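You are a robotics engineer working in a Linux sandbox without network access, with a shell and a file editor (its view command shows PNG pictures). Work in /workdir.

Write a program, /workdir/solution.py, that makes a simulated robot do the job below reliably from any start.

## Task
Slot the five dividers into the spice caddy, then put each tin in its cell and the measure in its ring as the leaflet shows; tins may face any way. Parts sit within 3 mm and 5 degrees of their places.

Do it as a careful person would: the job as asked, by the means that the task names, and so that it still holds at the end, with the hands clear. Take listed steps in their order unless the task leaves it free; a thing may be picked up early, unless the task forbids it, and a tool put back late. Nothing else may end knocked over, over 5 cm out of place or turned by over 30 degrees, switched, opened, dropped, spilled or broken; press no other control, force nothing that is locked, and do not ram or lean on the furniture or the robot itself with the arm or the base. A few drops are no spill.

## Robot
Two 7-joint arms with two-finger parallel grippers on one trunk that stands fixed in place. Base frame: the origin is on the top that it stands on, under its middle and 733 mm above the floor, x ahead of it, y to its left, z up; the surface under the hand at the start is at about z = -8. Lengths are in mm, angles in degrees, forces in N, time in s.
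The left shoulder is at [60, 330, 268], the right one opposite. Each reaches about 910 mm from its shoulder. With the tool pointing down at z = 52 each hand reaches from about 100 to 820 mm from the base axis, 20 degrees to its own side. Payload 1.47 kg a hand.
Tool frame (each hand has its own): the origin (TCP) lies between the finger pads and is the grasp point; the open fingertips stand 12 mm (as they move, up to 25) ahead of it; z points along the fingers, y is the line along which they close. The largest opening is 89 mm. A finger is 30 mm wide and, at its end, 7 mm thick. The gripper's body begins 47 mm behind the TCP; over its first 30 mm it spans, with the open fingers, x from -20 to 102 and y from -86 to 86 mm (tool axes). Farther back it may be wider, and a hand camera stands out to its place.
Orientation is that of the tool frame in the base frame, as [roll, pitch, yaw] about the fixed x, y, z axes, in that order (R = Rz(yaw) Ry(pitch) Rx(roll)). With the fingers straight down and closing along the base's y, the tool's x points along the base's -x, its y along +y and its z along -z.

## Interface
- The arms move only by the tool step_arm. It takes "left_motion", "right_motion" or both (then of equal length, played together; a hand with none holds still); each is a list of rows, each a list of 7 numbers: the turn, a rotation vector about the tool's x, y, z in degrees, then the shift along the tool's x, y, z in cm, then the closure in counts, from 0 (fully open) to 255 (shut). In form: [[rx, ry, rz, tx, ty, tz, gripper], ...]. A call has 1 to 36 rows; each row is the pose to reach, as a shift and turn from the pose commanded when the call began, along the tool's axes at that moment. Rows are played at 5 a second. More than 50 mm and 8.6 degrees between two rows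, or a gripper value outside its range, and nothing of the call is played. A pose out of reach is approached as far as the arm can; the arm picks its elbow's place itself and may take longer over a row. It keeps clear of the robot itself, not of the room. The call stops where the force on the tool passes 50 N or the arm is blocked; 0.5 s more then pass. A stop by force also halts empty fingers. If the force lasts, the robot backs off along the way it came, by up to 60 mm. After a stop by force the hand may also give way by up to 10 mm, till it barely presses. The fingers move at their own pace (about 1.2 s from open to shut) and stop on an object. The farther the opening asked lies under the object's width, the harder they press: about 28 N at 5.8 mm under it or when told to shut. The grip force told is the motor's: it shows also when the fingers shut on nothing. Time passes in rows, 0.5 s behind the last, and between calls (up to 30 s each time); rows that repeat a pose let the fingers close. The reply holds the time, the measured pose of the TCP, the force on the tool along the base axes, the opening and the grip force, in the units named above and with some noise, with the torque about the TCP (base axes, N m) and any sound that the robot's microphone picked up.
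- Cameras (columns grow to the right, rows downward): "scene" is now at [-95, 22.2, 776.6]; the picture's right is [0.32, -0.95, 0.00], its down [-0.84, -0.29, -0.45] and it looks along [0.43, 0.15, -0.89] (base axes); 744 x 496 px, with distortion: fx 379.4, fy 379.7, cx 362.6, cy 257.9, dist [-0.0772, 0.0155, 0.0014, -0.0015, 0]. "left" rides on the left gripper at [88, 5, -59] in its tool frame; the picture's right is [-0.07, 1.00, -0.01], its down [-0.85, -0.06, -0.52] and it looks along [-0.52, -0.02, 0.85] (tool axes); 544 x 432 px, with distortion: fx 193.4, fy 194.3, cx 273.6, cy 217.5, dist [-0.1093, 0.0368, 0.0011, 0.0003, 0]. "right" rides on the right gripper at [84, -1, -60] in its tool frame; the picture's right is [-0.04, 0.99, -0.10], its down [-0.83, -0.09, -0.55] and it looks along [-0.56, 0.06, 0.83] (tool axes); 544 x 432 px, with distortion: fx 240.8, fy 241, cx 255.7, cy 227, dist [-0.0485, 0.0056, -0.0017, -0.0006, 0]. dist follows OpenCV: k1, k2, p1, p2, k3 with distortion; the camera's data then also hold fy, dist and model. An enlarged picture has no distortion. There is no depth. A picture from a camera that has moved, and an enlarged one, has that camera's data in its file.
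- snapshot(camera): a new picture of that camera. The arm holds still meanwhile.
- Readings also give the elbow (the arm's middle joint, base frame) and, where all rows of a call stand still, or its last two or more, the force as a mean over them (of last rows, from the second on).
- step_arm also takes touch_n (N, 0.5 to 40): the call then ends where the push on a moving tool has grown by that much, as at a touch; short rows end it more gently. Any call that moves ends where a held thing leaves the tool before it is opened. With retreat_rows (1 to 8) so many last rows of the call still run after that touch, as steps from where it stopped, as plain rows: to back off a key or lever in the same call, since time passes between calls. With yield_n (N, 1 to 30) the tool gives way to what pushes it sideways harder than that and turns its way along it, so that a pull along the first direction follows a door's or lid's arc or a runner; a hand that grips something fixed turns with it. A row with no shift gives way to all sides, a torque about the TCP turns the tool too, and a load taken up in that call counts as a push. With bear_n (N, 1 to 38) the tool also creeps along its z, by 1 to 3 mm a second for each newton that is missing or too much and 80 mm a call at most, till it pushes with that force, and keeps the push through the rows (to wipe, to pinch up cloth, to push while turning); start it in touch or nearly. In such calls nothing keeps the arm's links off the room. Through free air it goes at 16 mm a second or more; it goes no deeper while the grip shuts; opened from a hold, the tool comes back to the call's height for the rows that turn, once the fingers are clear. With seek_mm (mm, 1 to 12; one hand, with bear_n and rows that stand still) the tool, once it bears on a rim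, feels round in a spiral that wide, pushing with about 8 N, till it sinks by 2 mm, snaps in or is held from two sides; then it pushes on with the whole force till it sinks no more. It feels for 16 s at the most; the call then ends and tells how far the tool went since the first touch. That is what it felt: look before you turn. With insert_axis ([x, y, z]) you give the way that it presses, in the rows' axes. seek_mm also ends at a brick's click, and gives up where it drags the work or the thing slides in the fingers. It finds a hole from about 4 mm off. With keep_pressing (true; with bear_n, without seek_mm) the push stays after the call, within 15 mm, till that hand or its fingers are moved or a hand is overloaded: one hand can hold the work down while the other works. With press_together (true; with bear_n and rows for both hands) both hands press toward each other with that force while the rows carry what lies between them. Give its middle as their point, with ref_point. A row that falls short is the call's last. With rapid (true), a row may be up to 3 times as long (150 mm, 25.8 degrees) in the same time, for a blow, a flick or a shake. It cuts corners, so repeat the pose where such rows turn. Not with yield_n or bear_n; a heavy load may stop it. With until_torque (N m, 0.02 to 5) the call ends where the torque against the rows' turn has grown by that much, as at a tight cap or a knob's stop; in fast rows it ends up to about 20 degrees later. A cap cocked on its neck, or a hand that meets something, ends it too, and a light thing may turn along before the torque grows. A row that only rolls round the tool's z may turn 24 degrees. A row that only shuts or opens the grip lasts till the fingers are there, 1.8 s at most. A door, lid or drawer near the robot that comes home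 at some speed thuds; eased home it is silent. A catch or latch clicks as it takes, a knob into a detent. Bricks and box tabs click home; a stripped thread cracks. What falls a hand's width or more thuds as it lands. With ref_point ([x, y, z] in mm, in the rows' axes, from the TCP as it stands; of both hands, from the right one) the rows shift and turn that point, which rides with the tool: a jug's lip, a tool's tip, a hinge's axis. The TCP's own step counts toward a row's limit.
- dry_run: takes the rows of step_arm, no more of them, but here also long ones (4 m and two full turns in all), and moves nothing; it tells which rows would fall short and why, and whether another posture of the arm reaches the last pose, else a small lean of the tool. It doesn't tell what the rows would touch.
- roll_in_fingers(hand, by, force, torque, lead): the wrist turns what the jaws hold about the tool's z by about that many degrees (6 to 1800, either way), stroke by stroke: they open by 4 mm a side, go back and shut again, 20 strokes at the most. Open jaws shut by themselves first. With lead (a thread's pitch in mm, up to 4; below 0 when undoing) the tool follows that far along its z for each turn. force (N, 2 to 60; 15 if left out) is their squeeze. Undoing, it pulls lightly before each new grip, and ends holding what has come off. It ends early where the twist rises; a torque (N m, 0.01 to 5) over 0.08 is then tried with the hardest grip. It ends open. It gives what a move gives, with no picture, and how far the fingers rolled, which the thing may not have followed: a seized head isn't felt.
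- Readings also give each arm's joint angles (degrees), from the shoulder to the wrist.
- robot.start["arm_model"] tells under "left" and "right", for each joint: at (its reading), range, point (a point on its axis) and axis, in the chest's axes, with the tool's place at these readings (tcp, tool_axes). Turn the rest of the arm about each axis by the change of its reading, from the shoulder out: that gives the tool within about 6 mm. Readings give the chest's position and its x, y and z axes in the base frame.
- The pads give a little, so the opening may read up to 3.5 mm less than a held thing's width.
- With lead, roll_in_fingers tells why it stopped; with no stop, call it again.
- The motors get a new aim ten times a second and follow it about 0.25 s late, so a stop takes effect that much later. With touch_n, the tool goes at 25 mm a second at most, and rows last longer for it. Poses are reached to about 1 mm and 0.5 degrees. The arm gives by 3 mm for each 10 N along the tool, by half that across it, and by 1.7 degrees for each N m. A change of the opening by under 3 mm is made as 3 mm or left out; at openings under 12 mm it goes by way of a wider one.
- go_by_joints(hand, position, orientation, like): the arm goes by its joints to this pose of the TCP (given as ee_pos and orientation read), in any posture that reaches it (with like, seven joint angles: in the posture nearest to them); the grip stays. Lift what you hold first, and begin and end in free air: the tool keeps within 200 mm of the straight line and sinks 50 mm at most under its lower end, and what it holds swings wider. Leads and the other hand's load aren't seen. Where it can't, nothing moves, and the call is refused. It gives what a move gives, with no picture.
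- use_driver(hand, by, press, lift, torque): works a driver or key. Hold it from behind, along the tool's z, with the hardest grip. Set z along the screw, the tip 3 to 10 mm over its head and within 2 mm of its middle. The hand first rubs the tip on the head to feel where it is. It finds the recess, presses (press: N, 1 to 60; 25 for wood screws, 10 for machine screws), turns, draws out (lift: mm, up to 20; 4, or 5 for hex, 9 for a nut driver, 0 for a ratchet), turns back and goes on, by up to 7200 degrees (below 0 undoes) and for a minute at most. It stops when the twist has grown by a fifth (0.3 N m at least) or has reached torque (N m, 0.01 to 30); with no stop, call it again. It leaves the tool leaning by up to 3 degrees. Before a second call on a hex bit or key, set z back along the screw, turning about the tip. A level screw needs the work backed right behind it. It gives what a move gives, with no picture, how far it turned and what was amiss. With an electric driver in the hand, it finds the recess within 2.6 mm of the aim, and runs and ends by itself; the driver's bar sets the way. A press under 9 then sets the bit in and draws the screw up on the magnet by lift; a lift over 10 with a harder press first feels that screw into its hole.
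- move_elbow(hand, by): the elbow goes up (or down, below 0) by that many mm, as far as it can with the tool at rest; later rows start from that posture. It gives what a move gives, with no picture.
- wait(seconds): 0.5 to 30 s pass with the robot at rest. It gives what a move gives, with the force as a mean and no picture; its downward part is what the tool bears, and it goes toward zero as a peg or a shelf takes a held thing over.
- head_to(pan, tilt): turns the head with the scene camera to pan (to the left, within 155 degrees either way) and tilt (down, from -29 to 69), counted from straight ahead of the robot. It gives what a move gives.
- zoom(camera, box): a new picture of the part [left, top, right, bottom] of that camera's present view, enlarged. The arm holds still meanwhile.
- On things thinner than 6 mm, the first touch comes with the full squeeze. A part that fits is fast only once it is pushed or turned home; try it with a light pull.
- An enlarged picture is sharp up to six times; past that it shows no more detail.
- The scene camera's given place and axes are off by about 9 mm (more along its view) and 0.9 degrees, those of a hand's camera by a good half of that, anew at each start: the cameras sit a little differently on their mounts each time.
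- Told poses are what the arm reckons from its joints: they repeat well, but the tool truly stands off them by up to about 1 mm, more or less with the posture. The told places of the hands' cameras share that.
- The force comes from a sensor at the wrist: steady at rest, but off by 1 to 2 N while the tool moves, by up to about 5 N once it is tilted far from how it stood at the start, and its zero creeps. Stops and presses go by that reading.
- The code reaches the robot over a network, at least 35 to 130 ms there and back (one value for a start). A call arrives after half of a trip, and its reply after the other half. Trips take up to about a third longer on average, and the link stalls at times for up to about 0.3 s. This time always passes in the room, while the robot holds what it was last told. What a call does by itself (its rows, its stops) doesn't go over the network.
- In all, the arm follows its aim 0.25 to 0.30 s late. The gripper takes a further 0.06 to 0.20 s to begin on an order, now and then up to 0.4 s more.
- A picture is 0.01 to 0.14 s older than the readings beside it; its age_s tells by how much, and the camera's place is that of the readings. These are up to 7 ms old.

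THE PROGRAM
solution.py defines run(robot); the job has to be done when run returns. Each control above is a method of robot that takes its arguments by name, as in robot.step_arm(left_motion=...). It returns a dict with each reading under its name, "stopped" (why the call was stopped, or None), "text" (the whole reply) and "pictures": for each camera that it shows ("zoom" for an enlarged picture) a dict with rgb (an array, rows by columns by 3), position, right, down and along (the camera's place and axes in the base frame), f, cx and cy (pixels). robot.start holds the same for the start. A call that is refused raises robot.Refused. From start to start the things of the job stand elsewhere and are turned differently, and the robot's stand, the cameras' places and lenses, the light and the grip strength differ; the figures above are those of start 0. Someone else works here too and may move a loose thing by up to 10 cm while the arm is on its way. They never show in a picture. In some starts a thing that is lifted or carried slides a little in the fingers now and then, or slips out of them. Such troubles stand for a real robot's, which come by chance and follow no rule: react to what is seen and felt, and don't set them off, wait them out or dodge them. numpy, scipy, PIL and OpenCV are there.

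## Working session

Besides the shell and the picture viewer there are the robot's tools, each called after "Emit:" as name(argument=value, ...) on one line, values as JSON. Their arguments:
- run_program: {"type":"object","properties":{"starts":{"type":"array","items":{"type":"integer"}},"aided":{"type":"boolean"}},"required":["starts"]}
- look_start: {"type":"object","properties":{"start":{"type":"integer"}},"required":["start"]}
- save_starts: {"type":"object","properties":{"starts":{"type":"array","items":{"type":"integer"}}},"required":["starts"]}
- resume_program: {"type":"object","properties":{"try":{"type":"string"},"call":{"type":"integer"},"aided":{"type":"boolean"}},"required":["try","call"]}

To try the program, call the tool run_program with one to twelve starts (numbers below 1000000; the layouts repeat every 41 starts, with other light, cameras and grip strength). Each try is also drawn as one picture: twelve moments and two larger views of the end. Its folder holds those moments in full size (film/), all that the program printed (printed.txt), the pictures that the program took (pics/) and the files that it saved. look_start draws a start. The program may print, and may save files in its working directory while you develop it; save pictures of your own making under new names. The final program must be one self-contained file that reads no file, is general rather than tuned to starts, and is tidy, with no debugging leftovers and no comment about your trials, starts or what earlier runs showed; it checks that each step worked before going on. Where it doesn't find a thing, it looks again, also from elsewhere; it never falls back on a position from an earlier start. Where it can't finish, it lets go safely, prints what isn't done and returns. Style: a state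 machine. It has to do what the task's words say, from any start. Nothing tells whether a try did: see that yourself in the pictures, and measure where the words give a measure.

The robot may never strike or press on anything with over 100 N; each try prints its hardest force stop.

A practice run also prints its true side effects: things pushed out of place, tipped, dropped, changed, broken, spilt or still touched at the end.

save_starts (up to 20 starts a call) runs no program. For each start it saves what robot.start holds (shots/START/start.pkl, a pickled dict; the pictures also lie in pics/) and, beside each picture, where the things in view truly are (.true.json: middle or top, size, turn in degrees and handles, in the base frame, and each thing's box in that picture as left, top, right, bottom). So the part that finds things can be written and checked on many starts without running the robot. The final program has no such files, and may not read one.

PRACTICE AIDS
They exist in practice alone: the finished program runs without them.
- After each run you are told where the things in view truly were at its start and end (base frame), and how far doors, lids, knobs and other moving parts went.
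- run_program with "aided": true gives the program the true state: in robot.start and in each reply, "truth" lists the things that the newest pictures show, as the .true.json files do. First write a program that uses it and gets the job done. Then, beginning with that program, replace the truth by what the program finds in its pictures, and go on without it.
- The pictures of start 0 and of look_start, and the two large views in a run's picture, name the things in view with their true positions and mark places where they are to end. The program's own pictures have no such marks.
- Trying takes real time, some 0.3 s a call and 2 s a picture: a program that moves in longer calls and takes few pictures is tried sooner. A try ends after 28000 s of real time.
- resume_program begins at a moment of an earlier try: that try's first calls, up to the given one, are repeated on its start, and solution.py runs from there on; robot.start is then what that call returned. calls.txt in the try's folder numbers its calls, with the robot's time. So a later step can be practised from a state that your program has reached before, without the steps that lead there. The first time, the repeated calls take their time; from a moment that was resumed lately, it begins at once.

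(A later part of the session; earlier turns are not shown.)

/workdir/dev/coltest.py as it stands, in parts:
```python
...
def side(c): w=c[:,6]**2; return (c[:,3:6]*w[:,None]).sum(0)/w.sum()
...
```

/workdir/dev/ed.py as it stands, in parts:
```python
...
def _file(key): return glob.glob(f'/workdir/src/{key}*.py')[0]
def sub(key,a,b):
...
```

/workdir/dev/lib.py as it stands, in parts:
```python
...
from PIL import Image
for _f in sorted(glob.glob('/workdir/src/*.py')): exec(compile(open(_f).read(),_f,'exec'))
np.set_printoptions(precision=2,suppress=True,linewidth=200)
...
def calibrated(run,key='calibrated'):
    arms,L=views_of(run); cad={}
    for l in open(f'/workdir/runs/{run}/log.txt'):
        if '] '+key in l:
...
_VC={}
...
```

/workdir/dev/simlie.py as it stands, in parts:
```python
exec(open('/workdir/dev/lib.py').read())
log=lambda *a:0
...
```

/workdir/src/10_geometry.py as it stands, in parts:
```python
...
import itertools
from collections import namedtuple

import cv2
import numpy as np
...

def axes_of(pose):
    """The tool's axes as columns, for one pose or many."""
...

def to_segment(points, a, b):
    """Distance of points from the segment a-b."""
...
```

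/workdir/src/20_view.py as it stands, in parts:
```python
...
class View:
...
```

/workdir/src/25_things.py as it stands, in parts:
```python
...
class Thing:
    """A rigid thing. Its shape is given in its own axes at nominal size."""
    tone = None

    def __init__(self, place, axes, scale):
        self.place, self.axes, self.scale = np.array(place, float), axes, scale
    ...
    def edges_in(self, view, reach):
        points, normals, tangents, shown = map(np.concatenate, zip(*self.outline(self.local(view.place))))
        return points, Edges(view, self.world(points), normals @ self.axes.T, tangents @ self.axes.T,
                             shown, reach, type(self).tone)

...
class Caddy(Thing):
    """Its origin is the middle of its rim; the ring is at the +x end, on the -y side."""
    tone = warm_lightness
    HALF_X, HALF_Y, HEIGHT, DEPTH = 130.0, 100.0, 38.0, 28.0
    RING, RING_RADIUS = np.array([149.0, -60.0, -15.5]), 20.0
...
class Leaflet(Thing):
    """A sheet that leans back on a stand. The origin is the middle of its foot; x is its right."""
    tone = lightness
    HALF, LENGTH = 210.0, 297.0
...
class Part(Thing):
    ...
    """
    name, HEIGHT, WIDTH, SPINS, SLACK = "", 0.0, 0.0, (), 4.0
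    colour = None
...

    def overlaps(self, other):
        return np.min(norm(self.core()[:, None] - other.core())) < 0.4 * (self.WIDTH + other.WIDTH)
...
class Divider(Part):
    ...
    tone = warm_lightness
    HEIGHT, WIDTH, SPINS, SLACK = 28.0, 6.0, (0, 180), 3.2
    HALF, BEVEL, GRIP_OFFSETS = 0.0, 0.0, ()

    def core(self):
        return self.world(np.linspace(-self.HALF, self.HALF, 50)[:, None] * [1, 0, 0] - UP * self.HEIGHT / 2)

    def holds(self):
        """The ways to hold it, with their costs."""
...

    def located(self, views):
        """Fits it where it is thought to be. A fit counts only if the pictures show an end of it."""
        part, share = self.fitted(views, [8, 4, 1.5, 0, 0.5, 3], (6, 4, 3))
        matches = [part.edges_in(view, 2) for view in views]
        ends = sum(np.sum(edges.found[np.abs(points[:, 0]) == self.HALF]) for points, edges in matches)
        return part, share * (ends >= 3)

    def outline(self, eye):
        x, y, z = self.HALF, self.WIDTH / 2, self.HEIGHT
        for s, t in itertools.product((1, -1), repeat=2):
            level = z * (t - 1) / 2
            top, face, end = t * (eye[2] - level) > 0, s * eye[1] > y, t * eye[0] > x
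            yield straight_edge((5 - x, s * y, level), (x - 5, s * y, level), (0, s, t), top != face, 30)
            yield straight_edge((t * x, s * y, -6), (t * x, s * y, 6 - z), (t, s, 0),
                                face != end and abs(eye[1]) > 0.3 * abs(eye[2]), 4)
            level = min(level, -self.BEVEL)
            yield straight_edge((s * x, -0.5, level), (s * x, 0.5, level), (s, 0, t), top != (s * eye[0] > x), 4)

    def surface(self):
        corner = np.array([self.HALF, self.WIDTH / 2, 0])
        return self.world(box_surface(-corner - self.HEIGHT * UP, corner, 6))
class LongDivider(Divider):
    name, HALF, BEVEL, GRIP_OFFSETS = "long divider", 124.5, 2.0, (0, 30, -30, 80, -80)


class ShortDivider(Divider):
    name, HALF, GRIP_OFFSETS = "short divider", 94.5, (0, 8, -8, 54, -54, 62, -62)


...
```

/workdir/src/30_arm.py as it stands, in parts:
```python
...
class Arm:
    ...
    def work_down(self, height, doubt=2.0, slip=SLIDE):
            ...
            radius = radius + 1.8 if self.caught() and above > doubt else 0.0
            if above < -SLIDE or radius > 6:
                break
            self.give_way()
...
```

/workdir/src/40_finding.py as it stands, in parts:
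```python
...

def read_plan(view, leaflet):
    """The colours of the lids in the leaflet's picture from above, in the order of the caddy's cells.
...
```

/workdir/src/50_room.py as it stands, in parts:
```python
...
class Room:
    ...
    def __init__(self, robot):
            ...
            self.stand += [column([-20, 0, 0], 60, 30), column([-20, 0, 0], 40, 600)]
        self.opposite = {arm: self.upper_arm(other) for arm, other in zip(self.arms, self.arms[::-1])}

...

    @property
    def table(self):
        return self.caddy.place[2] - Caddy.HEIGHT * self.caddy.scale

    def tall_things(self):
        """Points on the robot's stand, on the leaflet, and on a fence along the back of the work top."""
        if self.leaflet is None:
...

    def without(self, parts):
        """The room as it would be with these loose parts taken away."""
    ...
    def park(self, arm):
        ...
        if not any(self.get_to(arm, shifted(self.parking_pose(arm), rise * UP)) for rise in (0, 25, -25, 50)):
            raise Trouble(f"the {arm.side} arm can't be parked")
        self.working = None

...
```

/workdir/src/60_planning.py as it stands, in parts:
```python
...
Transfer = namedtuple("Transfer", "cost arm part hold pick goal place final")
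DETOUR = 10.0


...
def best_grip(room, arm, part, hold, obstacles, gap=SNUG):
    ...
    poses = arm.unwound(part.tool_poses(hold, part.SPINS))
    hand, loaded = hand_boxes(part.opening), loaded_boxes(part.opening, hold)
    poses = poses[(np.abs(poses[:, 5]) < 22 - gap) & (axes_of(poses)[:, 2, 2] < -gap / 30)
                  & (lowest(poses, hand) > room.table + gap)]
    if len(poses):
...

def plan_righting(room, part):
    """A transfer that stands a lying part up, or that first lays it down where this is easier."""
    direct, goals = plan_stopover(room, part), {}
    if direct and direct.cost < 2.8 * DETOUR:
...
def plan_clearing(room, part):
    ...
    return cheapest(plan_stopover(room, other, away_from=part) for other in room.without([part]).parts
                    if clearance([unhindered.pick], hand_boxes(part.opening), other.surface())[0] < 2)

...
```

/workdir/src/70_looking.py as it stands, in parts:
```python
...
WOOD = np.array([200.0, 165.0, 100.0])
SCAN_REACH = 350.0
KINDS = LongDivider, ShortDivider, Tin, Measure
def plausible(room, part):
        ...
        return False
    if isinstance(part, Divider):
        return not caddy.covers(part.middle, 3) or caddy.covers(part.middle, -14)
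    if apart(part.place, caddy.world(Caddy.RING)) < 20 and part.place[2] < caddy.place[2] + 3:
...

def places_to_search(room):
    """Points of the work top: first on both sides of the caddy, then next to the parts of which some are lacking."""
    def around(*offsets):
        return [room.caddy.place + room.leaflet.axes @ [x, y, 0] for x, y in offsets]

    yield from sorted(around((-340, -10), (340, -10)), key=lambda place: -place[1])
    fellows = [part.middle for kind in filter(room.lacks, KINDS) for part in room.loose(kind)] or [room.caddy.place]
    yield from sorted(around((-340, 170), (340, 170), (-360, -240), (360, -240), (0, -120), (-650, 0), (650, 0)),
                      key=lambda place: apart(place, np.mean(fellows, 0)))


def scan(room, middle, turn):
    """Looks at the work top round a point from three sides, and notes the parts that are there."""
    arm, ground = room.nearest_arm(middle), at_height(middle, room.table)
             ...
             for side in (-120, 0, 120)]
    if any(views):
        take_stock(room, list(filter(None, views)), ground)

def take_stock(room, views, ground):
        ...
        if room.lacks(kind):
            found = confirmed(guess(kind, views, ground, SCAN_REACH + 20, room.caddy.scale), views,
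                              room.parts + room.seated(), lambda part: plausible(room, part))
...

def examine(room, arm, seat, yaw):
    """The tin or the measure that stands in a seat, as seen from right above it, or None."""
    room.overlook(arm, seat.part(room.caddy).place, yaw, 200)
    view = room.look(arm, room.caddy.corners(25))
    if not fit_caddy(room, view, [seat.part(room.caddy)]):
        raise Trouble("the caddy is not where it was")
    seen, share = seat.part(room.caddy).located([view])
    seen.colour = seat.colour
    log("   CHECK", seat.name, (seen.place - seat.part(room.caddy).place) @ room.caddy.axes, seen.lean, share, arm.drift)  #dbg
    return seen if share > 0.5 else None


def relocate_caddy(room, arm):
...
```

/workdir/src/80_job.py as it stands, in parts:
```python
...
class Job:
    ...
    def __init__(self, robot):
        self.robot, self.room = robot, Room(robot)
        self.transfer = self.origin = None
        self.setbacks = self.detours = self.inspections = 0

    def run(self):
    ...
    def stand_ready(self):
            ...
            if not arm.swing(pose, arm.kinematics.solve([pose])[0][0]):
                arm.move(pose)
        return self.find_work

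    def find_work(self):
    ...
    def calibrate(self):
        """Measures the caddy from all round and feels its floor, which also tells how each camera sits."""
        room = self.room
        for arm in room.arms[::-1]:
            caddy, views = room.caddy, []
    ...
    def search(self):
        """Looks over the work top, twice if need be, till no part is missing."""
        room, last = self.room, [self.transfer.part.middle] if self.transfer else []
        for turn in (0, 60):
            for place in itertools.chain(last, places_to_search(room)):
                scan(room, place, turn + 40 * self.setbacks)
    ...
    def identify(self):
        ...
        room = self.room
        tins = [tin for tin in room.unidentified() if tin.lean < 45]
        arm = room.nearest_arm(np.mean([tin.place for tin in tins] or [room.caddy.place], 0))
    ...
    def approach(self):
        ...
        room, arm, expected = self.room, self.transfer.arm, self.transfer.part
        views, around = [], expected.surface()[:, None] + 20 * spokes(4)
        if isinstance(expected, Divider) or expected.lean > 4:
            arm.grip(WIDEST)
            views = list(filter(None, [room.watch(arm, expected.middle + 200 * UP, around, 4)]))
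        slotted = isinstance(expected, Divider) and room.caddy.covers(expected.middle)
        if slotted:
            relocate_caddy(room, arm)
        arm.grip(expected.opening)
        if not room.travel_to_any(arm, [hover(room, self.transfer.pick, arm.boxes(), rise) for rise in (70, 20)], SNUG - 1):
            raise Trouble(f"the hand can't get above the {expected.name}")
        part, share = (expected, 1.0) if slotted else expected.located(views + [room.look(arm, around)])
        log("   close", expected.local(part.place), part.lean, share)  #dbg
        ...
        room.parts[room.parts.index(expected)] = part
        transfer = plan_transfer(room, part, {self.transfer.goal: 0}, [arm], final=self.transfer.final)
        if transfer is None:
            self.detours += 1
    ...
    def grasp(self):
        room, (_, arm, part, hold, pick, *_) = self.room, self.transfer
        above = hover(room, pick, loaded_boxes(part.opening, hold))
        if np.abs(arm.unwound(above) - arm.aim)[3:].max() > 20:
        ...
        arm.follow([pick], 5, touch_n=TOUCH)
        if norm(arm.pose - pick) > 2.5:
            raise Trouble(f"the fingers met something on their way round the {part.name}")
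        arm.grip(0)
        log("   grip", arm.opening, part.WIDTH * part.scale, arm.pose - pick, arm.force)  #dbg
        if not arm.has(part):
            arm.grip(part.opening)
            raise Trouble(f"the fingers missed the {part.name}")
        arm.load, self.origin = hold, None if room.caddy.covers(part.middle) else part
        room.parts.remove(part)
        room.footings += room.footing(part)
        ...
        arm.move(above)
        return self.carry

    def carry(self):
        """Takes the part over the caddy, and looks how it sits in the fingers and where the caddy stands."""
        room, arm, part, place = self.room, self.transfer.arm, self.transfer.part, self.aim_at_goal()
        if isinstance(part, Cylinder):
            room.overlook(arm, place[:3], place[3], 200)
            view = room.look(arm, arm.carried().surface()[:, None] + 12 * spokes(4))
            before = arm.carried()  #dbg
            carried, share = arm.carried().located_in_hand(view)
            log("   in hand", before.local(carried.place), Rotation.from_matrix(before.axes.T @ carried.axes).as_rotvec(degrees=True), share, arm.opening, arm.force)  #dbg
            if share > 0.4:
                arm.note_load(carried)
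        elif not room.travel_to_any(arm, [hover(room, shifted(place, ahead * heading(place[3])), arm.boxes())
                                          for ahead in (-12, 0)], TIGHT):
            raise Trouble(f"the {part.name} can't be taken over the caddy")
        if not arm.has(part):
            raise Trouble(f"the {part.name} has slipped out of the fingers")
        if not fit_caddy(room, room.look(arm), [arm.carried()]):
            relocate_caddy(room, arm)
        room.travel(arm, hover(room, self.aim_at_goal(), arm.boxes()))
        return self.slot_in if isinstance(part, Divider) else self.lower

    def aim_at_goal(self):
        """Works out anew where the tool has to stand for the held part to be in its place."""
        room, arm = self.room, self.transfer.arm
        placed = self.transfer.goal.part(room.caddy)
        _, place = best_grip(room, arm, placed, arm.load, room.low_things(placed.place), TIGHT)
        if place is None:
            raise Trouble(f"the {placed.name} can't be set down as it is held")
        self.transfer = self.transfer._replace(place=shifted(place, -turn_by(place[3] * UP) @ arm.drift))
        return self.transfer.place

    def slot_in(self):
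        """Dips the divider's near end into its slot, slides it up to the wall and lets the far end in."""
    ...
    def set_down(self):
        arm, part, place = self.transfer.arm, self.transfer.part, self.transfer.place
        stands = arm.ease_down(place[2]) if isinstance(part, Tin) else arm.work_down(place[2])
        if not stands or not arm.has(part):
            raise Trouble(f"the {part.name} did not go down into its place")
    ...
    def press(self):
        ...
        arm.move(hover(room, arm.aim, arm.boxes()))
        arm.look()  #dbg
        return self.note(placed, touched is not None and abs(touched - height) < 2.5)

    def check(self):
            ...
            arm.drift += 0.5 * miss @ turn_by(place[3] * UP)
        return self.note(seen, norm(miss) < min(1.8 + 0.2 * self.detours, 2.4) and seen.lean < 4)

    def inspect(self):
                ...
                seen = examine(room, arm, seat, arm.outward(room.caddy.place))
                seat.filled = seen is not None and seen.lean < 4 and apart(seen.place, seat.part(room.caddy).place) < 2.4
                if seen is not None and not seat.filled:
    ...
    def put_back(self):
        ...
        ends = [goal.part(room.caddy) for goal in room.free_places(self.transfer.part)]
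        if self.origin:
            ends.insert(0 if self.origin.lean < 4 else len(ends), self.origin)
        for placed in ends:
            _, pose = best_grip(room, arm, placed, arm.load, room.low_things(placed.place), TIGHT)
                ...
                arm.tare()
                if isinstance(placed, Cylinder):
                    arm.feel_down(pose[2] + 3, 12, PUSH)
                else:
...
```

View /tmp/m.png

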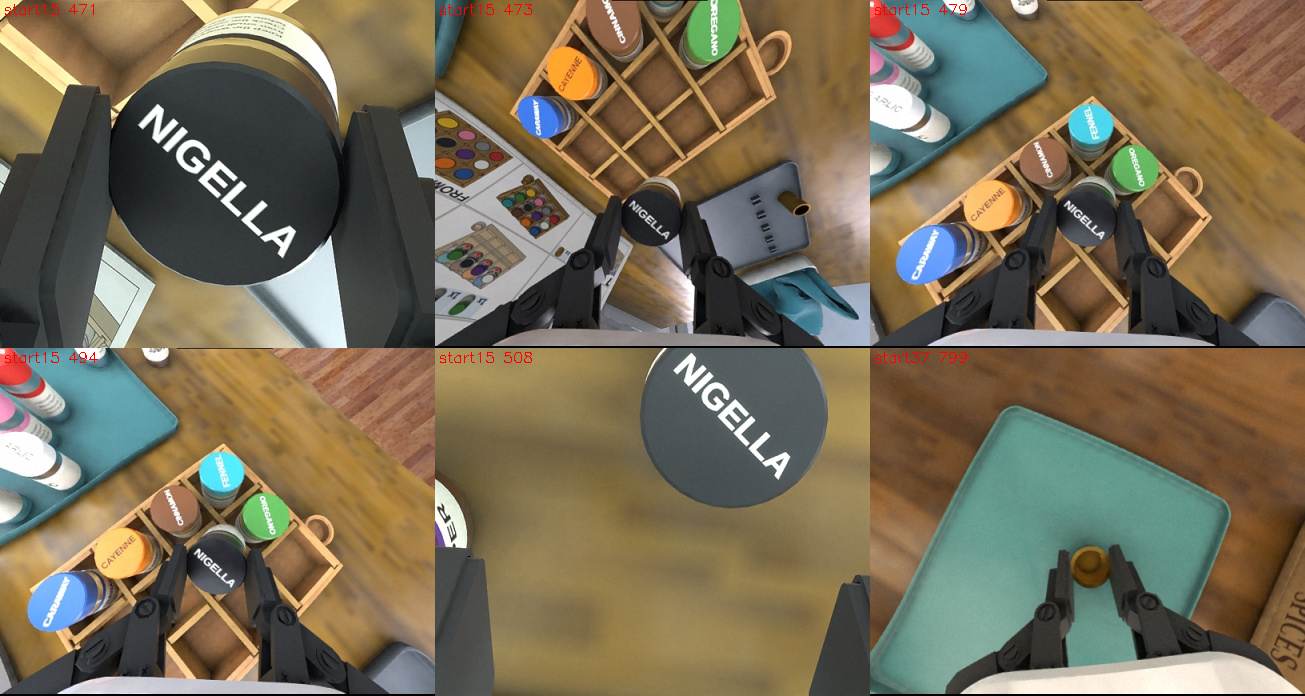

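```bash
cd /workdir && cat > /tmp/e.py <<'E'
exec(open('/workdir/dev/ed.py').read())
sub('25','''    tone = None

    def __init__''','''    tone, hidden_below = None, -np.inf

    def __init__''')
sub('25','''        return points, Edges(view, self.world(points), normals @ self.axes.T, tangents @ self.axes.T,
                             shown, reach, type(self).tone)''','''        places = self.world(points)
        return points, Edges(view, places, normals @ self.axes.T, tangents @ self.axes.T,
                             shown & (places[:, 2] > self.hidden_below), reach, self.tone)''')
sub('25','''    tone = warm_lightness
    HALF_X''','''    tone = staticmethod(warm_lightness)
    HALF_X''')
sub('25','    tone = lightness','    tone = staticmethod(lightness)')
sub('25','''    tone = warm_lightness
    HEIGHT''','''    HEIGHT''')
sub('25','''    HALF, BEVEL, GRIP_OFFSETS = 0.0, 0.0, ()
''','''    HALF, BEVEL, GRIP_OFFSETS = 0.0, 0.0, ()

    @property
    def tone(self):
        return None if self.lies else warm_lightness
''')
sub('25','''    @property
    def opening(self):''','''    @property
    def lies(self):
        return self.lean > 45

    @property
    def opening(self):''')
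sub('25','''    def overlaps(self, other):''','''    def surroundings(self, margin=20.0):
        return self.surface()[:, None] + margin * spokes(4)

    def overlaps(self, other):''')
redef('25','located','''
    def located(self, views):
        """Fits it where it is thought to be.

        It keeps its height and stands upright unless it clearly doesn't. One picture alone can't tell a lean.
        """
        spread, reaches = [5, 5, 2, 8, 8], (6, 3, 1.6)
        if self.lies:
            return self.fitted(views, spread, reaches)
        best = self.put(self.place, np.eye(3)).fitted(views, [5, 5, 0.3], reaches)
        tries = [(best[0], spread[:3])] if best[1] < 0.9 else []
        if len(views) > 1:
            tips = 13 * spokes(6) if best[1] < 0.8 else []
            tries += [(self, spread)] + [(best[0].nudged(np.r_[0, 0, 0, tip, 0]), spread) for tip in tips]
        for guess, freedom in tries:
            part, share = guess.fitted(views, freedom, reaches)
            if not 0 < part.lean < 4 and share > best[1] + (0.06 if best[0].lean == 0 else 0):
                best = part, share
        return best
''',1)
import re
for f in glob.glob('/workdir/src/*.py'):
    s=open(f).read(); t=re.sub(r'(self|part)\.lean > 45(?!\n\n    @)',r'\1.lies',s).replace('if tin.lean < 45]','if not tin.lies]')
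    if t!=s: open(f,'w').write(t)
sub('50','''    def without(self, parts):''','''    def locate(self, part, views):
        """Fits a part where it is thought to be. One that stands in a cell shows only above the rim."""
        part, sunk = copy.copy(part), isinstance(part, Cylinder) and not part.lies and self.caddy.covers(part.middle)
        part.hidden_below = self.caddy.place[2] + 6 if sunk else -np.inf
        return part.located(views) if views else (part, 0.0)

    def without(self, parts):''')
redef('40','confirmed','')
redef('70','take_stock','''
def look_closely(room, arm, part, sides):
    """Enlarged pictures of a part, from above it and that far to its side."""
    arm.grip(WIDEST)
    sideways = heading(90 + (part.yaw if isinstance(part, Divider) else arm.outward(part.middle)))
    views = [room.watch(arm, part.middle + 200 * UP + side * sideways, part.surroundings(), 4) for side in sides]
    return list(filter(None, views))


def take_stock(room, arm, views, ground):
    """Replaces what is known of the parts round a point. A find that the pictures leave in doubt gets a closer look."""
    def in_sight(part):
        points = (part.core()[:, None] + 20 * spokes(8)).reshape(-1, 3)
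        counts = np.sum([view.sample(points)[1] for view in views], 0)
        return counts.all() and counts.mean() > min(1.5, len(views) - 0.5) and apart(part.middle, ground) < SCAN_REACH

    def is_new(part):
        return plausible(room, part) and not any(part.overlaps(other) for other in room.parts + room.seated())

    doubts = []
    for part in list(filter(in_sight, room.parts)):
        seen, share = room.locate(part, views)
        if share < 0.55 or apart(seen.middle, part.middle) > 4:
            room.parts.remove(part)
            doubts.append((seen, share))
    for kind, guesses in ((Tin, standing_guesses), (Measure, standing_guesses), (Divider, divider_guesses),
                          (Tin, lying_guesses), (Measure, lying_guesses),
                          (LongDivider, flat_guesses), (ShortDivider, flat_guesses)):
        guesses = guesses(kind, views, ground, SCAN_REACH, room.caddy.scale) if room.lacks(kind) else []
        for ways in itertools.islice((ways for ways in guesses if is_new(ways[0])), 40):
            part, share = max((room.locate(way, views) for way in likeliest(ways, views)), key=lambda fit: fit[1])
            if share > 0.5: log("   found", part.name, part.middle, part.lean, share, is_new(part))  #dbg
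            if share > 0.72 and in_sight(part) and not part.lies and is_new(part):
                room.parts.append(part)
            else:
                doubts.append((part, share))
    doubts = (part for part, share in sorted(doubts, key=lambda fit: -fit[1])
              if share > 0.45 and room.lacks(type(part)) and is_new(part))
    for doubt in itertools.islice(doubts, 6):
        part, share = room.locate(doubt, look_closely(room, arm, doubt, (-60, 60)))
        log("   second look", part.name, part.middle, part.lean, share, is_new(part))  #dbg
        if share > 0.68 and is_new(part):
            room.parts.append(part)
    log("scanned", ground, len(views), [len(room.loose(kind)) for kind in KINDS])  #dbg
''')
sub('70','take_stock(room, list(','take_stock(room, arm, list(')
sub('70','SCAN_REACH = 350.0','SCAN_REACH = 370.0')
sub('40','''def read_plan(view''','''def flat_guesses(kind, views, ground, half, scale):
    return []


def likeliest(ways, views):
    """The three ways for a part to lie that the pictures bear out best at a glance."""
    return sorted(ways, key=lambda way: -sum(way.edges_in(view, 3)[1].found.sum() for view in views))[:3]


def read_plan(view''')
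redef('70','examine','''
def examine(room, arm, seat, yaw):
    """The tin or the measure that stands in a seat, as seen from right above it, or None."""
    room.overlook(arm, seat.part(room.caddy).place, yaw, 200)
    if not fit_caddy(room, room.look(arm, room.caddy.corners(25)), [seat.part(room.caddy)]):
        raise Trouble("the caddy is not where it was")
    placed = seat.part(room.caddy)
    seen, share = room.locate(placed, [arm.look(placed.surroundings())])
    seen.colour = seat.colour
    log("   CHECK", seat.name, (seen.place - placed.place) @ room.caddy.axes, seen.lean, share, arm.drift)  #dbg
    return seen if share > 0.5 and abs(seen.place - placed.place)[2] < 8 else None
''')
sub('80','''        views, around = [], expected.surface()[:, None] + 20 * spokes(4)
        if isinstance(expected, Divider) or expected.lean > 4:
            arm.grip(WIDEST)
            views = list(filter(None, [room.watch(arm, expected.middle + 200 * UP, around, 4)]))
''','''        views = look_closely(room, arm, expected, [0]) if isinstance(expected, Divider) or expected.lean > 4 else []
''')
sub('80','expected.located(views + [room.look(arm, around)])','room.locate(expected, views + [room.look(arm, expected.surroundings())])')
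sub('80','arm.carried().surface()[:, None] + 12 * spokes(4)','arm.carried().surroundings(12)')
sub('80','''        arm, part, place = self.transfer.arm, self.transfer.part, self.transfer.place
        stands = arm.ease_down(place[2]) if isinstance(part, Tin) else''','''        _, arm, part, _, _, goal, place, _ = self.transfer
        stands = arm.ease_down(place[2]) if isinstance(part, Tin) or isinstance(goal, Spot) else''')
sub('30','''            if above < -SLIDE or radius > 6:
                break''','''            if above < -SLIDE or radius > 6:
                return 0 < above < slip''')
sub('80',''', 2.4) and seen.lean < 4)''',''', 2.4))''')
sub('80','seen is not None and seen.lean < 4 and apart','seen is not None and apart')
sub('80','''        room, last = self.room, [self.transfer.part.middle] if self.transfer else []
''','''        room = self.room
''')
sub('80','itertools.chain(last, ','itertools.chain(self.clues, ')
sub('80','''        self.transfer = self.origin = None
''','''        self.transfer = self.origin = None
        self.clues = []
''')
sub('80','''        arm.look()  #dbg
        arm.follow([hover''','''        self.clues = [arm.pose[:3]]
        arm.look()  #dbg
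        arm.follow([hover''')
E
python3 /tmp/e.py; grep -n "lean [<>] 45" src/*.py; cat > /tmp/t.py <<'E'
exec(open('/workdir/dev/lib.py').read())
def look_closely(room,arm,part,sides): print('   LOOK',part.name,part.middle,round(part.lean)); return []
def replay(run,calls,quiet=True):
    global log
    V=[view_at(run,c) for c in calls]; job,arm,_=V[0]; V=[v[2] for v in V]
    l=[x for x in open(f'/workdir/runs/{run}/log.txt') if x.startswith(f'[{calls[-1]} ') and 'scanned' in x][0]
    g=np.array([float(x) for x in l.split('[')[2].split(']')[0].split()])
    log=lambda *a: print(*a) if a[0]=='scanned' or not quiet else None
    return job,arm,V,g
job,arm,V,g=replay('023_start20',(501,504,507),False); take_stock(job.room,arm,V,g)
for run in '023_start15 023_start20 023_start22 023_start37 023_start38 023_start40 021_start10'.split():
    ends=[int(x[1:].split()[0]) for x in open(f'/workdir/runs/{run}/log.txt') if 'scanned' in x][:2]; view_at(run,ends[0]); room=None; print(run)
    for e in ends:
        job,arm,V,g=replay(run,[c for c in _VC[run] if c<=e][-3:]); room=room or job.room; take_stock(room,arm,V,g)
E
python3 /tmp/t.py
```

```text
src/25_things.py:169:        return self.lean > 45
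   found tin [ 530.16  296.44 -124.2 ] 21.051564511659887 0.6153846153846154 False
   found tin [ 525.65  -23.89 -142.75] 0.0 0.7936507936507936 True
scanned [ 519.47  -27.34 -176.97] 3 [0, 0, 7, 1]
023_start15
   LOOK measure [ 730.65  -36.48 -142.42] 0
   LOOK measure [ 462.89  -44.16 -162.53] 87
   LOOK measure [ 410.4   269.16 -158.31] 112
scanned [ 678.57  327.38 -175.55] 3 [0, 0, 12, 0]
scanned [ 541.84 -338.74 -175.55] 3 [2, 3, 12, 1]
023_start20
scanned [ 557.68  339.72 -178.27] 3 [0, 0, 12, 0]
scanned [ 512.66 -338.79 -178.27] 3 [2, 3, 12, 1]
023_start22
   LOOK tin [126.23 377.12  16.92] 89
scanned [345.81 596.54  -9.13] 3 [2, 3, 0, 1]
scanned [366.26 -83.15  -9.13] 3 [2, 3, 12, 1]
023_start37
   LOOK measure [ 311.89  385.6  -161.54] 119
   LOOK tin [ 762.53  165.2  -155.99] 0
   LOOK tin [ 762.18  165.25 -154.59] 0
scanned [ 620.75  248.27 -185.73] 3 [0, 0, 11, 0]
   LOOK tin [ 527.41  -43.13 -166.78] 92
scanned [ 733.37 -422.34 -185.73] 3 [2, 3, 11, 1]
023_start38
   LOOK tin [ 607.94  401.98 -153.06] 0
   LOOK measure [ 211.65  357.93 -168.25] 115
   LOOK measure [ 404.76  162.86 -166.09] 100
scanned [ 548.72  363.89 -183.43] 3 [0, 0, 11, 0]
scanned [ 582.89 -315.25 -183.43] 3 [2, 3, 11, 1]
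023_start40
   LOOK tin [ 788.06  117.53 -153.54] 0
   LOOK tin [ 781.87  116.85 -147.34] 0
   LOOK measure [ 796.55  125.71 -147.91] 23
scanned [ 519.99  163.31 -181.56] 3 [0, 0, 11, 0]
   LOOK tin [ 455.76 -187.7  -159.66] 98
scanned [ 620.73 -509.19 -181.56] 3 [2, 3, 11, 1]
021_start10
   LOOK tin [ 553.08  363.59 -155.28] 91
   LOOK tin [ 457.48  233.32 -141.29] 28
   LOOK tin [ 457.52  232.88 -148.91] 0
   LOOK tin [ 807.26  169.25 -151.92] 0
   LOOK tin [ 807.31  169.29 -152.46] 0
   LOOK measure [ 453.36  167.64 -162.23] 93
scanned [ 718.74  284.63 -180.44] 3 [0, 0, 8, 0]
scanned [ 612.69 -407.29 -180.44] 3 [2, 3, 8, 1]
```

```bash
cd /workdir && cat > /tmp/e.py <<'E'
exec(open('/workdir/dev/ed.py').read())
# --- things
sub('25','''    def opening(self):
        return self.WIDTH * self.scale + 2 * self.SLACK
''','''    def span(self):
        """Of a hold, which is a part in a tool's frame: how far it keeps the fingers apart."""
        return np.ptp(self.surface()[:, 1])

    @property
    def opening(self):
        return self.span + 2 * self.SLACK
''')
sub('25','HALF, BEVEL, GRIP_OFFSETS = 0.0, 0.0, ()','HALF, BEVEL, GRIP_OFFSETS, NOTCHES, NOTCHED_EDGE = 0.0, 0.0, (), (), 1')
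sub('25','124.5, 2.0, (0, 30, -30, 80, -80)','124.5, 2.0, (0, 30, -30, 80, -80)\n    NOTCHES, NOTCHED_EDGE = (-60, 0, 60), 1')
sub('25','94.5, (0, 8, -8, 54, -54, 62, -62)','94.5, (0, 8, -8, 54, -54, 62, -62)\n    NOTCHES, NOTCHED_EDGE = (-30, 30), -1')
redef('25','located','''
    def edge_holds(self):
        """The ways to hold it by its edges while it lies flat, with their costs."""
        face = np.sign(self.axes[2, 1])
        for tilt, yaw, offset in itertools.product((0, 14, -14, 28), (0, 180), (0, 30, -30, 65, -65, 85, -85)):
            axes = axes_of(make_pose(np.zeros(3), yaw, tilt)).T @ turn_by([90 * face, 0, 0])
            tips = np.array([-15 * np.sign(tilt), 0, tip_lead(self.HEIGHT) - 1])
            underside = np.array([offset, -face * self.WIDTH / 2, -self.HEIGHT / 2]) * self.scale
            yield abs(tilt) / 4 + abs(offset) / 30, self.put(tips - axes @ underside, axes)

    def located(self, views):
        """Fits it where it is thought to be. A fit counts only if the pictures show an end of it.

        If it lies flat, its notches tell which edge is its top.
        """
        if self.lies:
            part, _ = self.fitted(views, [10, 8, 4, 12, 3, 4], (8, 4, 2.5))
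            turned = part.put(part.world(-self.HEIGHT * UP), part.axes @ turn_by([0, 180, 0]))
            fits = [way.fitted(views, [5, 3, 2, 12, 1, 2], (3, 2)) for way in (part, turned)]
        else:
            fits = [self.fitted(views, [8, 4, 1.5, 0, 0.5, 3], (6, 4, 3))]
        part, share = max(fits, key=lambda fit: fit[1])
        matches = [part.edges_in(view, 2) for view in views]
        ends = sum(np.sum(edges.found[np.abs(points[:, 0]) == self.HALF]) for points, edges in matches)
        return part, share * (ends >= 3)

    def notch_edges(self, eye):
        y, middle, way = np.sign(eye[1]) * self.WIDTH / 2, -self.HEIGHT / 2, self.NOTCHED_EDGE
        for x, s in itertools.product(self.NOTCHES, (1, -1)):
            side = np.array([x + 3.5 * s, y, middle])
            yield straight_edge(side + 3 * way * UP, side + 10 * way * UP, (-s, 0, 0), True, 3)
            yield straight_edge((x, y, middle), (x + s, y, middle), (0, 0, way), True, 1)
''',0)
sub('25','''top != (s * eye[0] > x), 4)
''','''top != (s * eye[0] > x), 4)
        if self.lies:
            yield from self.notch_edges(eye)
''')
sub('25','''    name, HEIGHT, WIDTH, SPINS, SLACK = "", 0.0, 0.0, (), 4.0''','''    name, HEIGHT, WIDTH, SPINS, SLACK, MOST_ROLL = "", 0.0, 0.0, (), 4.0, 22.0''')
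sub('25','HEIGHT, WIDTH, SPINS, SLACK = 28.0, 6.0, (0, 180), 3.2','HEIGHT, WIDTH, SPINS, SLACK, MOST_ROLL = 28.0, 6.0, (0, 180), 3.2, 45.0')
# --- arm
redef('30','has','''
    def has(self, hold):
        """Whether the shut fingers stand as far apart as they should with that hold."""
        return max(hold.span - 4.5, 1.0) < self.opening < hold.span + 2
''')
sub('10','''def axes_of(pose):''','''def drawn_back(pose, distance):
    """The pose, or the poses, moved back along the fingers."""
    return np.concatenate([pose[..., :3] - distance * axes_of(pose)[..., 2], pose[..., 3:]], -1)


def axes_of(pose):''')
redef('10','to_segment','')
# --- room
redef('50','capsule','''
def capsule(a, b, radius, count=4):
    return (np.linspace(a, b, count)[:, None] + radius * unit(box_surface((-3, -3, -3), (3, 3, 3), 1))).reshape(-1, 3)


def hand_surface(boxes):
    return np.concatenate([box_surface(low, high, 15) for low, high in boxes])
''')
sub('50','''{arm: self.upper_arm(other) for arm, other in zip(self.arms, self.arms[::-1])}''','''{arm: np.zeros((0, 3)) for arm in self.arms}''')
redef('50','upper_arm','''
    def other(self, arm):
        return self.arms[1 - self.arms.index(arm)]

    def stay(self, arm):
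        """Leaves an arm where it is, as a thing that the other one has to keep clear of."""
        places, axes, _, _ = arm.kinematics.forward(arm.joints[None])
        shoulder, elbow, hinge = places[0, 1], places[0, 3], axes[0, 1]
        middles, radii = arm.kinematics.balls(arm.joints[None])
        self.opposite[self.other(arm)] = np.concatenate(
            [capsule(shoulder - 40 * hinge, shoulder + 60 * hinge, 85), capsule(shoulder, elbow, 65),
             arm.pose[:3] + hand_surface(arm.boxes()) @ axes_of(arm.pose).T]
            + [capsule(middle, middle, radius, 1) for middle, radius in zip(middles[0], radii)])
        self.working = None
''')
sub('50','''arm can't be parked")
        self.working = None''','''arm can't be parked")
        self.stay(arm)''')
sub('80','''                arm.move(pose)
''','''                arm.move(pose)
            self.room.stay(arm)
''')
# --- finding
redef('40','flat_guesses','''
def wooden_strips(view, patch, width, length):
    """Plain wooden strips between two edges, as (score, middle, yaw)."""
    field = blend([view], patch.points, edge_directions)[0]
    plain = np.minimum(blend([view], patch.points, woodiness)[0], 1) - norm(field)
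    best, yaws = np.zeros(plain.shape, np.float32), np.zeros(plain.shape)
    for yaw in np.arange(0.0, 180.0, 1.5):
        side = heading(yaw + 90)[:2] * width / 2 / patch.step
        edge = field @ np.float32(heading(2 * yaw + 180)[:2])
        strip = np.minimum(slide(edge, *side), slide(edge, *-side))
        strip += np.min([slide(plain, *(k * side)) for k in (-0.4, 0, 0.4)], 0)
        score = line_mean(strip / 2, yaw, length / patch.step)
        yaws[score > best] = yaw
        best = np.maximum(best, score)
    return [(score, patch.at(column, row), yaws[row, column]) for score, column, row in peaks(best, 8, 0.45)[:10]]


def flat_guesses(kind, views, ground, half, scale):
    """For each wooden strip in one of the pictures, the ways in which a divider might lie flat there."""
    def lying(a, b):
        along = unit(b - a)
        top = unit(np.cross(along, UP))
        return kind((a + b + top * kind.HEIGHT * scale - kind.WIDTH * UP) / 2, np.c_[along, np.cross(top, along), top], scale)

    found, patch = [], Patch(ground + 25 * UP, half, 2)
    for view in views:
        shares = (ground[2] + np.arange(7.0, 70, 10) - view.place[2]) / (patch.middle - view.place)[2]
        for score, middle, yaw in wooden_strips(view, patch, kind.HEIGHT * scale + 1, 2 * kind.HALF * scale):
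            ends = [view.place + np.outer(shares, middle + s * kind.HALF * scale * heading(yaw) - view.place)
                    for s in (1, -1)]
            found.append((score, [lying(a, b) for a, b in itertools.product(*ends)]))
    return [ways for _, ways in sorted(found, key=lambda item: -item[0])[:12]]
''')
# --- planning
sub('60','hand, loaded = hand_boxes(part.opening), loaded_boxes(part.opening, hold)','hand, loaded = hand_boxes(hold.opening), loaded_boxes(hold.opening, hold)')
sub('60','< 22 - gap)','< part.MOST_ROLL - gap)')
sub('60','> room.table + gap)]','> min(room.table + gap, part.middle[2] - 8))]')
sub('60','hand_boxes(part.opening), other','hand_boxes(unhindered.hold.opening), other')
sub('60','DETOUR = 10.0','DETOUR = 10.0\nRECEIVING, STAND_OFF = 36.0, 60.0')
sub('60','''def plan_righting(room, part):
    """A transfer that stands a lying part up, or that first lays it down where this is easier."""
''','''def meeting(room, giver, hold, next_hold):
    """Poses for both hands, in free air, at which each has its hold on the same part; or None."""
    taker, best = room.other(giver), (np.inf, None)
    ways = np.array(list(itertools.product((400, 500, 600), [0], room.table + np.array([210, 320]),
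                                           range(-120, 121, 30), (0, 25, -25), (20, -20, 45, -45, 70, -70))))
    for beside in hold.tool_poses(next_hold, hold.SPINS):
        if clearance([beside], hand_boxes(RECEIVING), hand_surface(hand_boxes(hold.opening + 10)))[0] < 15:
            continue
        partners = pose_from(ways[:, :3] + axes_of(ways) @ beside[:3], axes_of(ways) @ axes_of(beside))
        pairs = np.stack([giver.unwound(ways), taker.unwound(partners)], 1)[np.abs(partners[:, 5]) < 80]
        for (i, arm, held), back in itertools.product(((0, giver, hold), (1, taker, next_hold)), (0, STAND_OFF)):
            pairs = pairs[room.usable(arm, drawn_back(pairs[:, i], back), loaded_boxes(RECEIVING, held))]
            if not len(pairs):
                break
        for pair in pairs:
            joints = [arm.kinematics.solve([pose])[0] for arm, pose in zip((giver, taker), pair)]
            (middles, radii), (others, _) = giver.kinematics.balls(joints[0]), taker.kinematics.balls(joints[1])
            gap = np.min(norm(middles[0, :, None] - others[0]) - radii[:, None] - radii)
            cost = np.abs(np.array(joints)[:, 0, [4, 6]]).max() + pair[0, 2] / 5 - min(gap, 120)
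            if gap > 40 and cost < best[0]:
                best = cost, pair
    return best[1]


def plan_handover(room, part, givers):
    """A transfer that lifts a flat divider by its edges and holds it out. Its goal is the other hand's transfer."""
    def grips(arm, placed, holds):
        obstacles = room.without([part]).low_things(placed.place)
        found = [(cost, hold, *best_grip(room, arm, placed, hold, obstacles)) for cost, hold in holds]
        return [(cost + extra, hold, pose) for cost, hold, extra, pose in found if pose is not None]

    options = []
    for giver in givers:
        places = [(*grip, seat) for seat in room.empty_seats(type(part))
                  for grip in grips(room.other(giver), seat.part(room.caddy), part.holds())]
        options += itertools.product([giver], grips(giver, part, part.edge_holds()), places)
    options.sort(key=lambda option: option[1][0] + option[2][0])
    for giver, (cost, hold, pick), (next_cost, next_hold, place, seat) in options[:400]:
        poses = meeting(room, giver, hold, next_hold)
        if poses is not None:
            onward = Transfer(next_cost, room.other(giver), part, next_hold, poses[1], seat, place, True)
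            return Transfer(cost, giver, part, hold, pick, onward, poses[0], False)
    return None


def plan_righting(room, part):
    """A transfer that stands a lying part up, or that first lays it down where this is easier."""
    if isinstance(part, Divider):
        return plan_handover(room, part, room.arms) if part.lies else plan_stopover(room, part)
''')
# --- looking
sub('70','''    if isinstance(part, Divider):
        return not''','''    if isinstance(part, Divider):
        return part.lies or not''')
redef('70','places_to_search','''
def places_to_search(room):
    """Groups of points on the work top: first both sides of the caddy, then next to parts of which some are lacking."""
    def around(*offsets):
        return [room.caddy.place + room.leaflet.axes @ [x, y, 0] for x, y in offsets]

    yield sorted(around((-340, -10), (340, -10)), key=lambda place: -place[1])
    fellows = [part.middle for kind in filter(room.lacks, KINDS) for part in room.loose(kind)] or [room.caddy.place]
    others = around((-340, 170), (340, 170), (-360, -240), (360, -240), (0, -90), (-650, 0), (650, 0))
    yield from ([place] for place in sorted(others, key=lambda place: apart(place, np.mean(fellows, 0))))
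''')
sub('70','''    if any(views):
        take_stock(room, arm, list(filter(None, views)), ground)''','''    return take_stock(room, list(filter(None, views)), ground) if any(views) else []''')
sub('70','''from three sides, and notes the parts that are there."""''','''from three sides, and takes stock there."""''')
sub('70','''def take_stock(room, arm, views, ground):
    """Replaces what is known of the parts round a point. A find that the pictures leave in doubt gets a closer look."""''','''def is_new(room, part):
    return plausible(room, part) and not any(part.overlaps(other) for other in room.parts + room.seated())


def take_stock(room, views, ground):
    """Replaces what is known of the parts round a point. Returns the fits that the pictures leave in doubt."""''')
sub('70','''    def is_new(part):
        return plausible(room, part) and not any(part.overlaps(other) for other in room.parts + room.seated())

''','')
sub('70','''    doubts = (part for''','''    log("scanned", ground, len(views), [len(room.loose(kind)) for kind in KINDS])  #dbg
    return doubts


def settle(room, doubts):
    """Takes a closer look at the best of the doubtful fits, as long as parts of their kind are lacking."""
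    doubts = (part for''')
sub('70','''            room.parts.append(part)
    log("scanned", ground, len(views), [len(room.loose(kind)) for kind in KINDS])  #dbg
''','''            room.parts.append(part)
''')
sub('70','look_closely(room, arm, doubt,','look_closely(room, room.nearest_arm(doubt.middle), doubt,')
f=_file('70'); s=open(f).read().replace('is_new(part)','is_new(room, part)').replace('is_new(ways[0])','is_new(room, ways[0])'); open(f,'w').write(s)
# --- job
sub('80','''            for place in itertools.chain(self.clues, places_to_search(room)):
                scan(room, place, turn + 40 * self.setbacks)
''','''            for places in itertools.chain([self.clues], places_to_search(room)):
                settle(room, [doubt for place in places for doubt in scan(room, place, turn + 40 * self.setbacks)])
''')
sub('80','slotted = isinstance(expected, Divider) and room','slotted = isinstance(expected, Divider) and not expected.lies and room')
sub('80','arm.grip(expected.opening)','arm.grip(self.transfer.hold.opening)')
sub('80','''        transfer = plan_transfer(room, part, {self.transfer.goal: 0}, [arm], final=self.transfer.final)
''','''        if isinstance(self.transfer.goal, Transfer):
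            transfer = plan_handover(room, part, [arm])
        else:
            transfer = plan_transfer(room, part, {self.transfer.goal: 0}, [arm], final=self.transfer.final)
''')
sub('80','loaded_boxes(part.opening, hold)','loaded_boxes(hold.opening, hold)')
sub('80','''        if norm(arm.pose - pick) > 2.5:
            raise Trouble(f"the fingers met something on their way round the {part.name}")
''','''        if norm(arm.pose - pick) > (4 if part.lies else 2.5):
            raise Trouble(f"the fingers met something on their way round the {part.name}")
        if arm.stopped and part.lies:
            arm.move(shifted(arm.pose, UP))
''')
sub('80','''        if not arm.has(part):
            arm.grip(part.opening)''','''        if not arm.has(hold):
            arm.grip(hold.opening)''')
sub('80','''        arm.load, self.origin = hold, None if room.caddy.covers(part.middle) else part
''','''        arm.load = hold
        if not isinstance(self.transfer.goal, Transfer):
            self.origin = None if room.caddy.covers(part.middle) else part
''')
sub('80','''        return self.carry

    def carry(self):
        """Takes the part over the caddy, and looks how it sits in the fingers and where the caddy stands."""
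''','''        return self.carry

    def hand_over(self):
        """Holds a divider out to the other hand, which takes it by its faces. The hand that is left empty withdraws."""
        room, giver, onward = self.room, self.transfer.arm, self.transfer.goal
        taker = onward.arm
        room.travel(giver, self.transfer.place)
        room.stay(giver)
        taker.grip(RECEIVING)
        with suppress(Trouble):
            room.travel(taker, drawn_back(onward.pick, STAND_OFF))
            taker.look()  #dbg
            if taker.follow([onward.pick], 5, touch_n=TOUCH):
                taker.grip(0)
        log("   handover", taker.opening, giver.opening, taker.force, giver.force, taker.pose - onward.pick)  #dbg
        if taker.has(onward.hold):
            self.transfer, taker.load, giver.load = onward, onward.hold, None
        keeper, empty = self.transfer.arm, room.other(self.transfer.arm)
        empty.grip(RECEIVING + 8)
        empty.follow([drawn_back(empty.aim, STAND_OFF)], 15)
        taker.look()  #dbg
        room.stay(keeper)
        with suppress(Trouble):
            room.park(empty)
        room.working = keeper
        if keeper is giver:
            raise Trouble(f"the {taker.side} hand did not get hold of the {onward.part.name}")
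        return self.carry

    def carry(self):
        """Takes the part over the caddy, and looks how it sits in the fingers and where the caddy stands."""
        if isinstance(self.transfer.goal, Transfer):
            return self.hand_over
''')
sub('80','''        if not arm.has(part):
            raise Trouble(f"the {part.name} has slipped''','''        if not arm.has(arm.load):
            raise Trouble(f"the {part.name} has slipped''')
sub('80','if not stands or not arm.has(part):','if not stands or not arm.has(arm.load):')
sub('80','''        if self.origin:
            ends.insert(0 if self.origin.lean < 4 else len(ends), self.origin)
        for placed in ends:''','''        if isinstance(self.origin, type(arm.load)) and self.origin.lean < 4:
            ends.insert(0, self.origin)
        for placed in ends + [self.transfer.part]:''')
sub('80','if isinstance(placed, Cylinder):\n                    arm.feel_down','if isinstance(placed, Cylinder) or placed.lies:\n                    arm.feel_down')
sub('10','from collections import namedtuple\n','from collections import namedtuple\nfrom contextlib import suppress\n')
E
python3 /tmp/e.py; grep -n "part.opening\|has(part" src/*.py; cat >> dev/lib.py <<'E'

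def replay(run,end,quiet=True):
    global log
    view_at(run,end); V=[view_at(run,c) for c in [c for c in _VC[run] if c<=end][-3:]]; job,arm,_=V[0]; V=[v[2] for v in V]
    l=[x for x in open(f'/workdir/runs/{run}/log.txt') if x.startswith(f'[{end} ') and 'scanned' in x][0]
    g=np.array([float(x) for x in l.split('[')[2].split(']')[0].split()])
    log=lambda *a: print(*[round(float(x),2) if isinstance(x,float) else x for x in a]) if a[0]=='scanned' or not quiet else None
    return job,arm,V,g
def scan_ends(run): return [int(x[1:].split()[0]) for x in open(f'/workdir/runs/{run}/log.txt') if 'scanned' in x]
E
cat > /tmp/t.py <<'E'
exec(open('/workdir/dev/lib.py').read())
run='021_start37'; e=[x for x in scan_ends(run) if x>290][0]
job,arm,V,g=replay(run,e,False); room=job.room; t0=time.time(); D=sorted(take_stock(room,V,g),key=lambda d:-d[1]); print(time.time()-t0)
show([outline_on(v,[d[0] for d in D[:2]],1.5) for v in V],2)
for a in room.arms: a.kinematics.limits=a.kinematics.limits+[[-4],[4]]
p=D[0][0]; room.parts.append(p); t0=time.time(); t=plan_handover(room,p,room.arms); print(time.time()-t0)
print(t.cost,t.arm.side,t.pick,t.place,t.goal.pick,t.goal.place,t.goal.goal.name)
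E
python3 /tmp/t.py
```

```text
   found long divider [ 674.7  -117.78 -159.27] 0.2 0.62 False
   found short divider [ 625.66  -61.5  -159.58] 0.38 0.53 False
   found short divider [ 673.38 -394.83 -167.11] 76.59 0.87 True
   found short divider [ 673.38 -394.83 -167.11] 76.6 0.87 True
   found short divider [ 673.38 -394.83 -167.11] 76.59 0.87 True
   found short divider [ 648.48 -182.38 -177.55] 90.88 0.63 True
   found short divider [ 666.93 -179.02 -177.57] 89.47 0.61 True
   found short divider [ 716.46 -184.26 -155.71] 67.24 0.56 True
   found short divider [ 717.03 -169.67 -177.73] 89.61 0.58 True
   found short divider [ 670.11 -167.66 -143.09] 95.14 0.5 True
scanned [ 673.75 -383.31 -181.56] 3 [0, 2, 12, 1]
17.164583921432495
8.36577320098877
6.730606984388354 right [ 586.19 -392.49 -144.42    1.62   -1.66  -13.41] [500.     0.    28.44 120.     0.   -20.  ] [480.25  89.87  16.51 -60.     0.   -70.  ] [ 608.57  -99.35 -134.73  -79.55    0.     -0.  ] short divider 3
```

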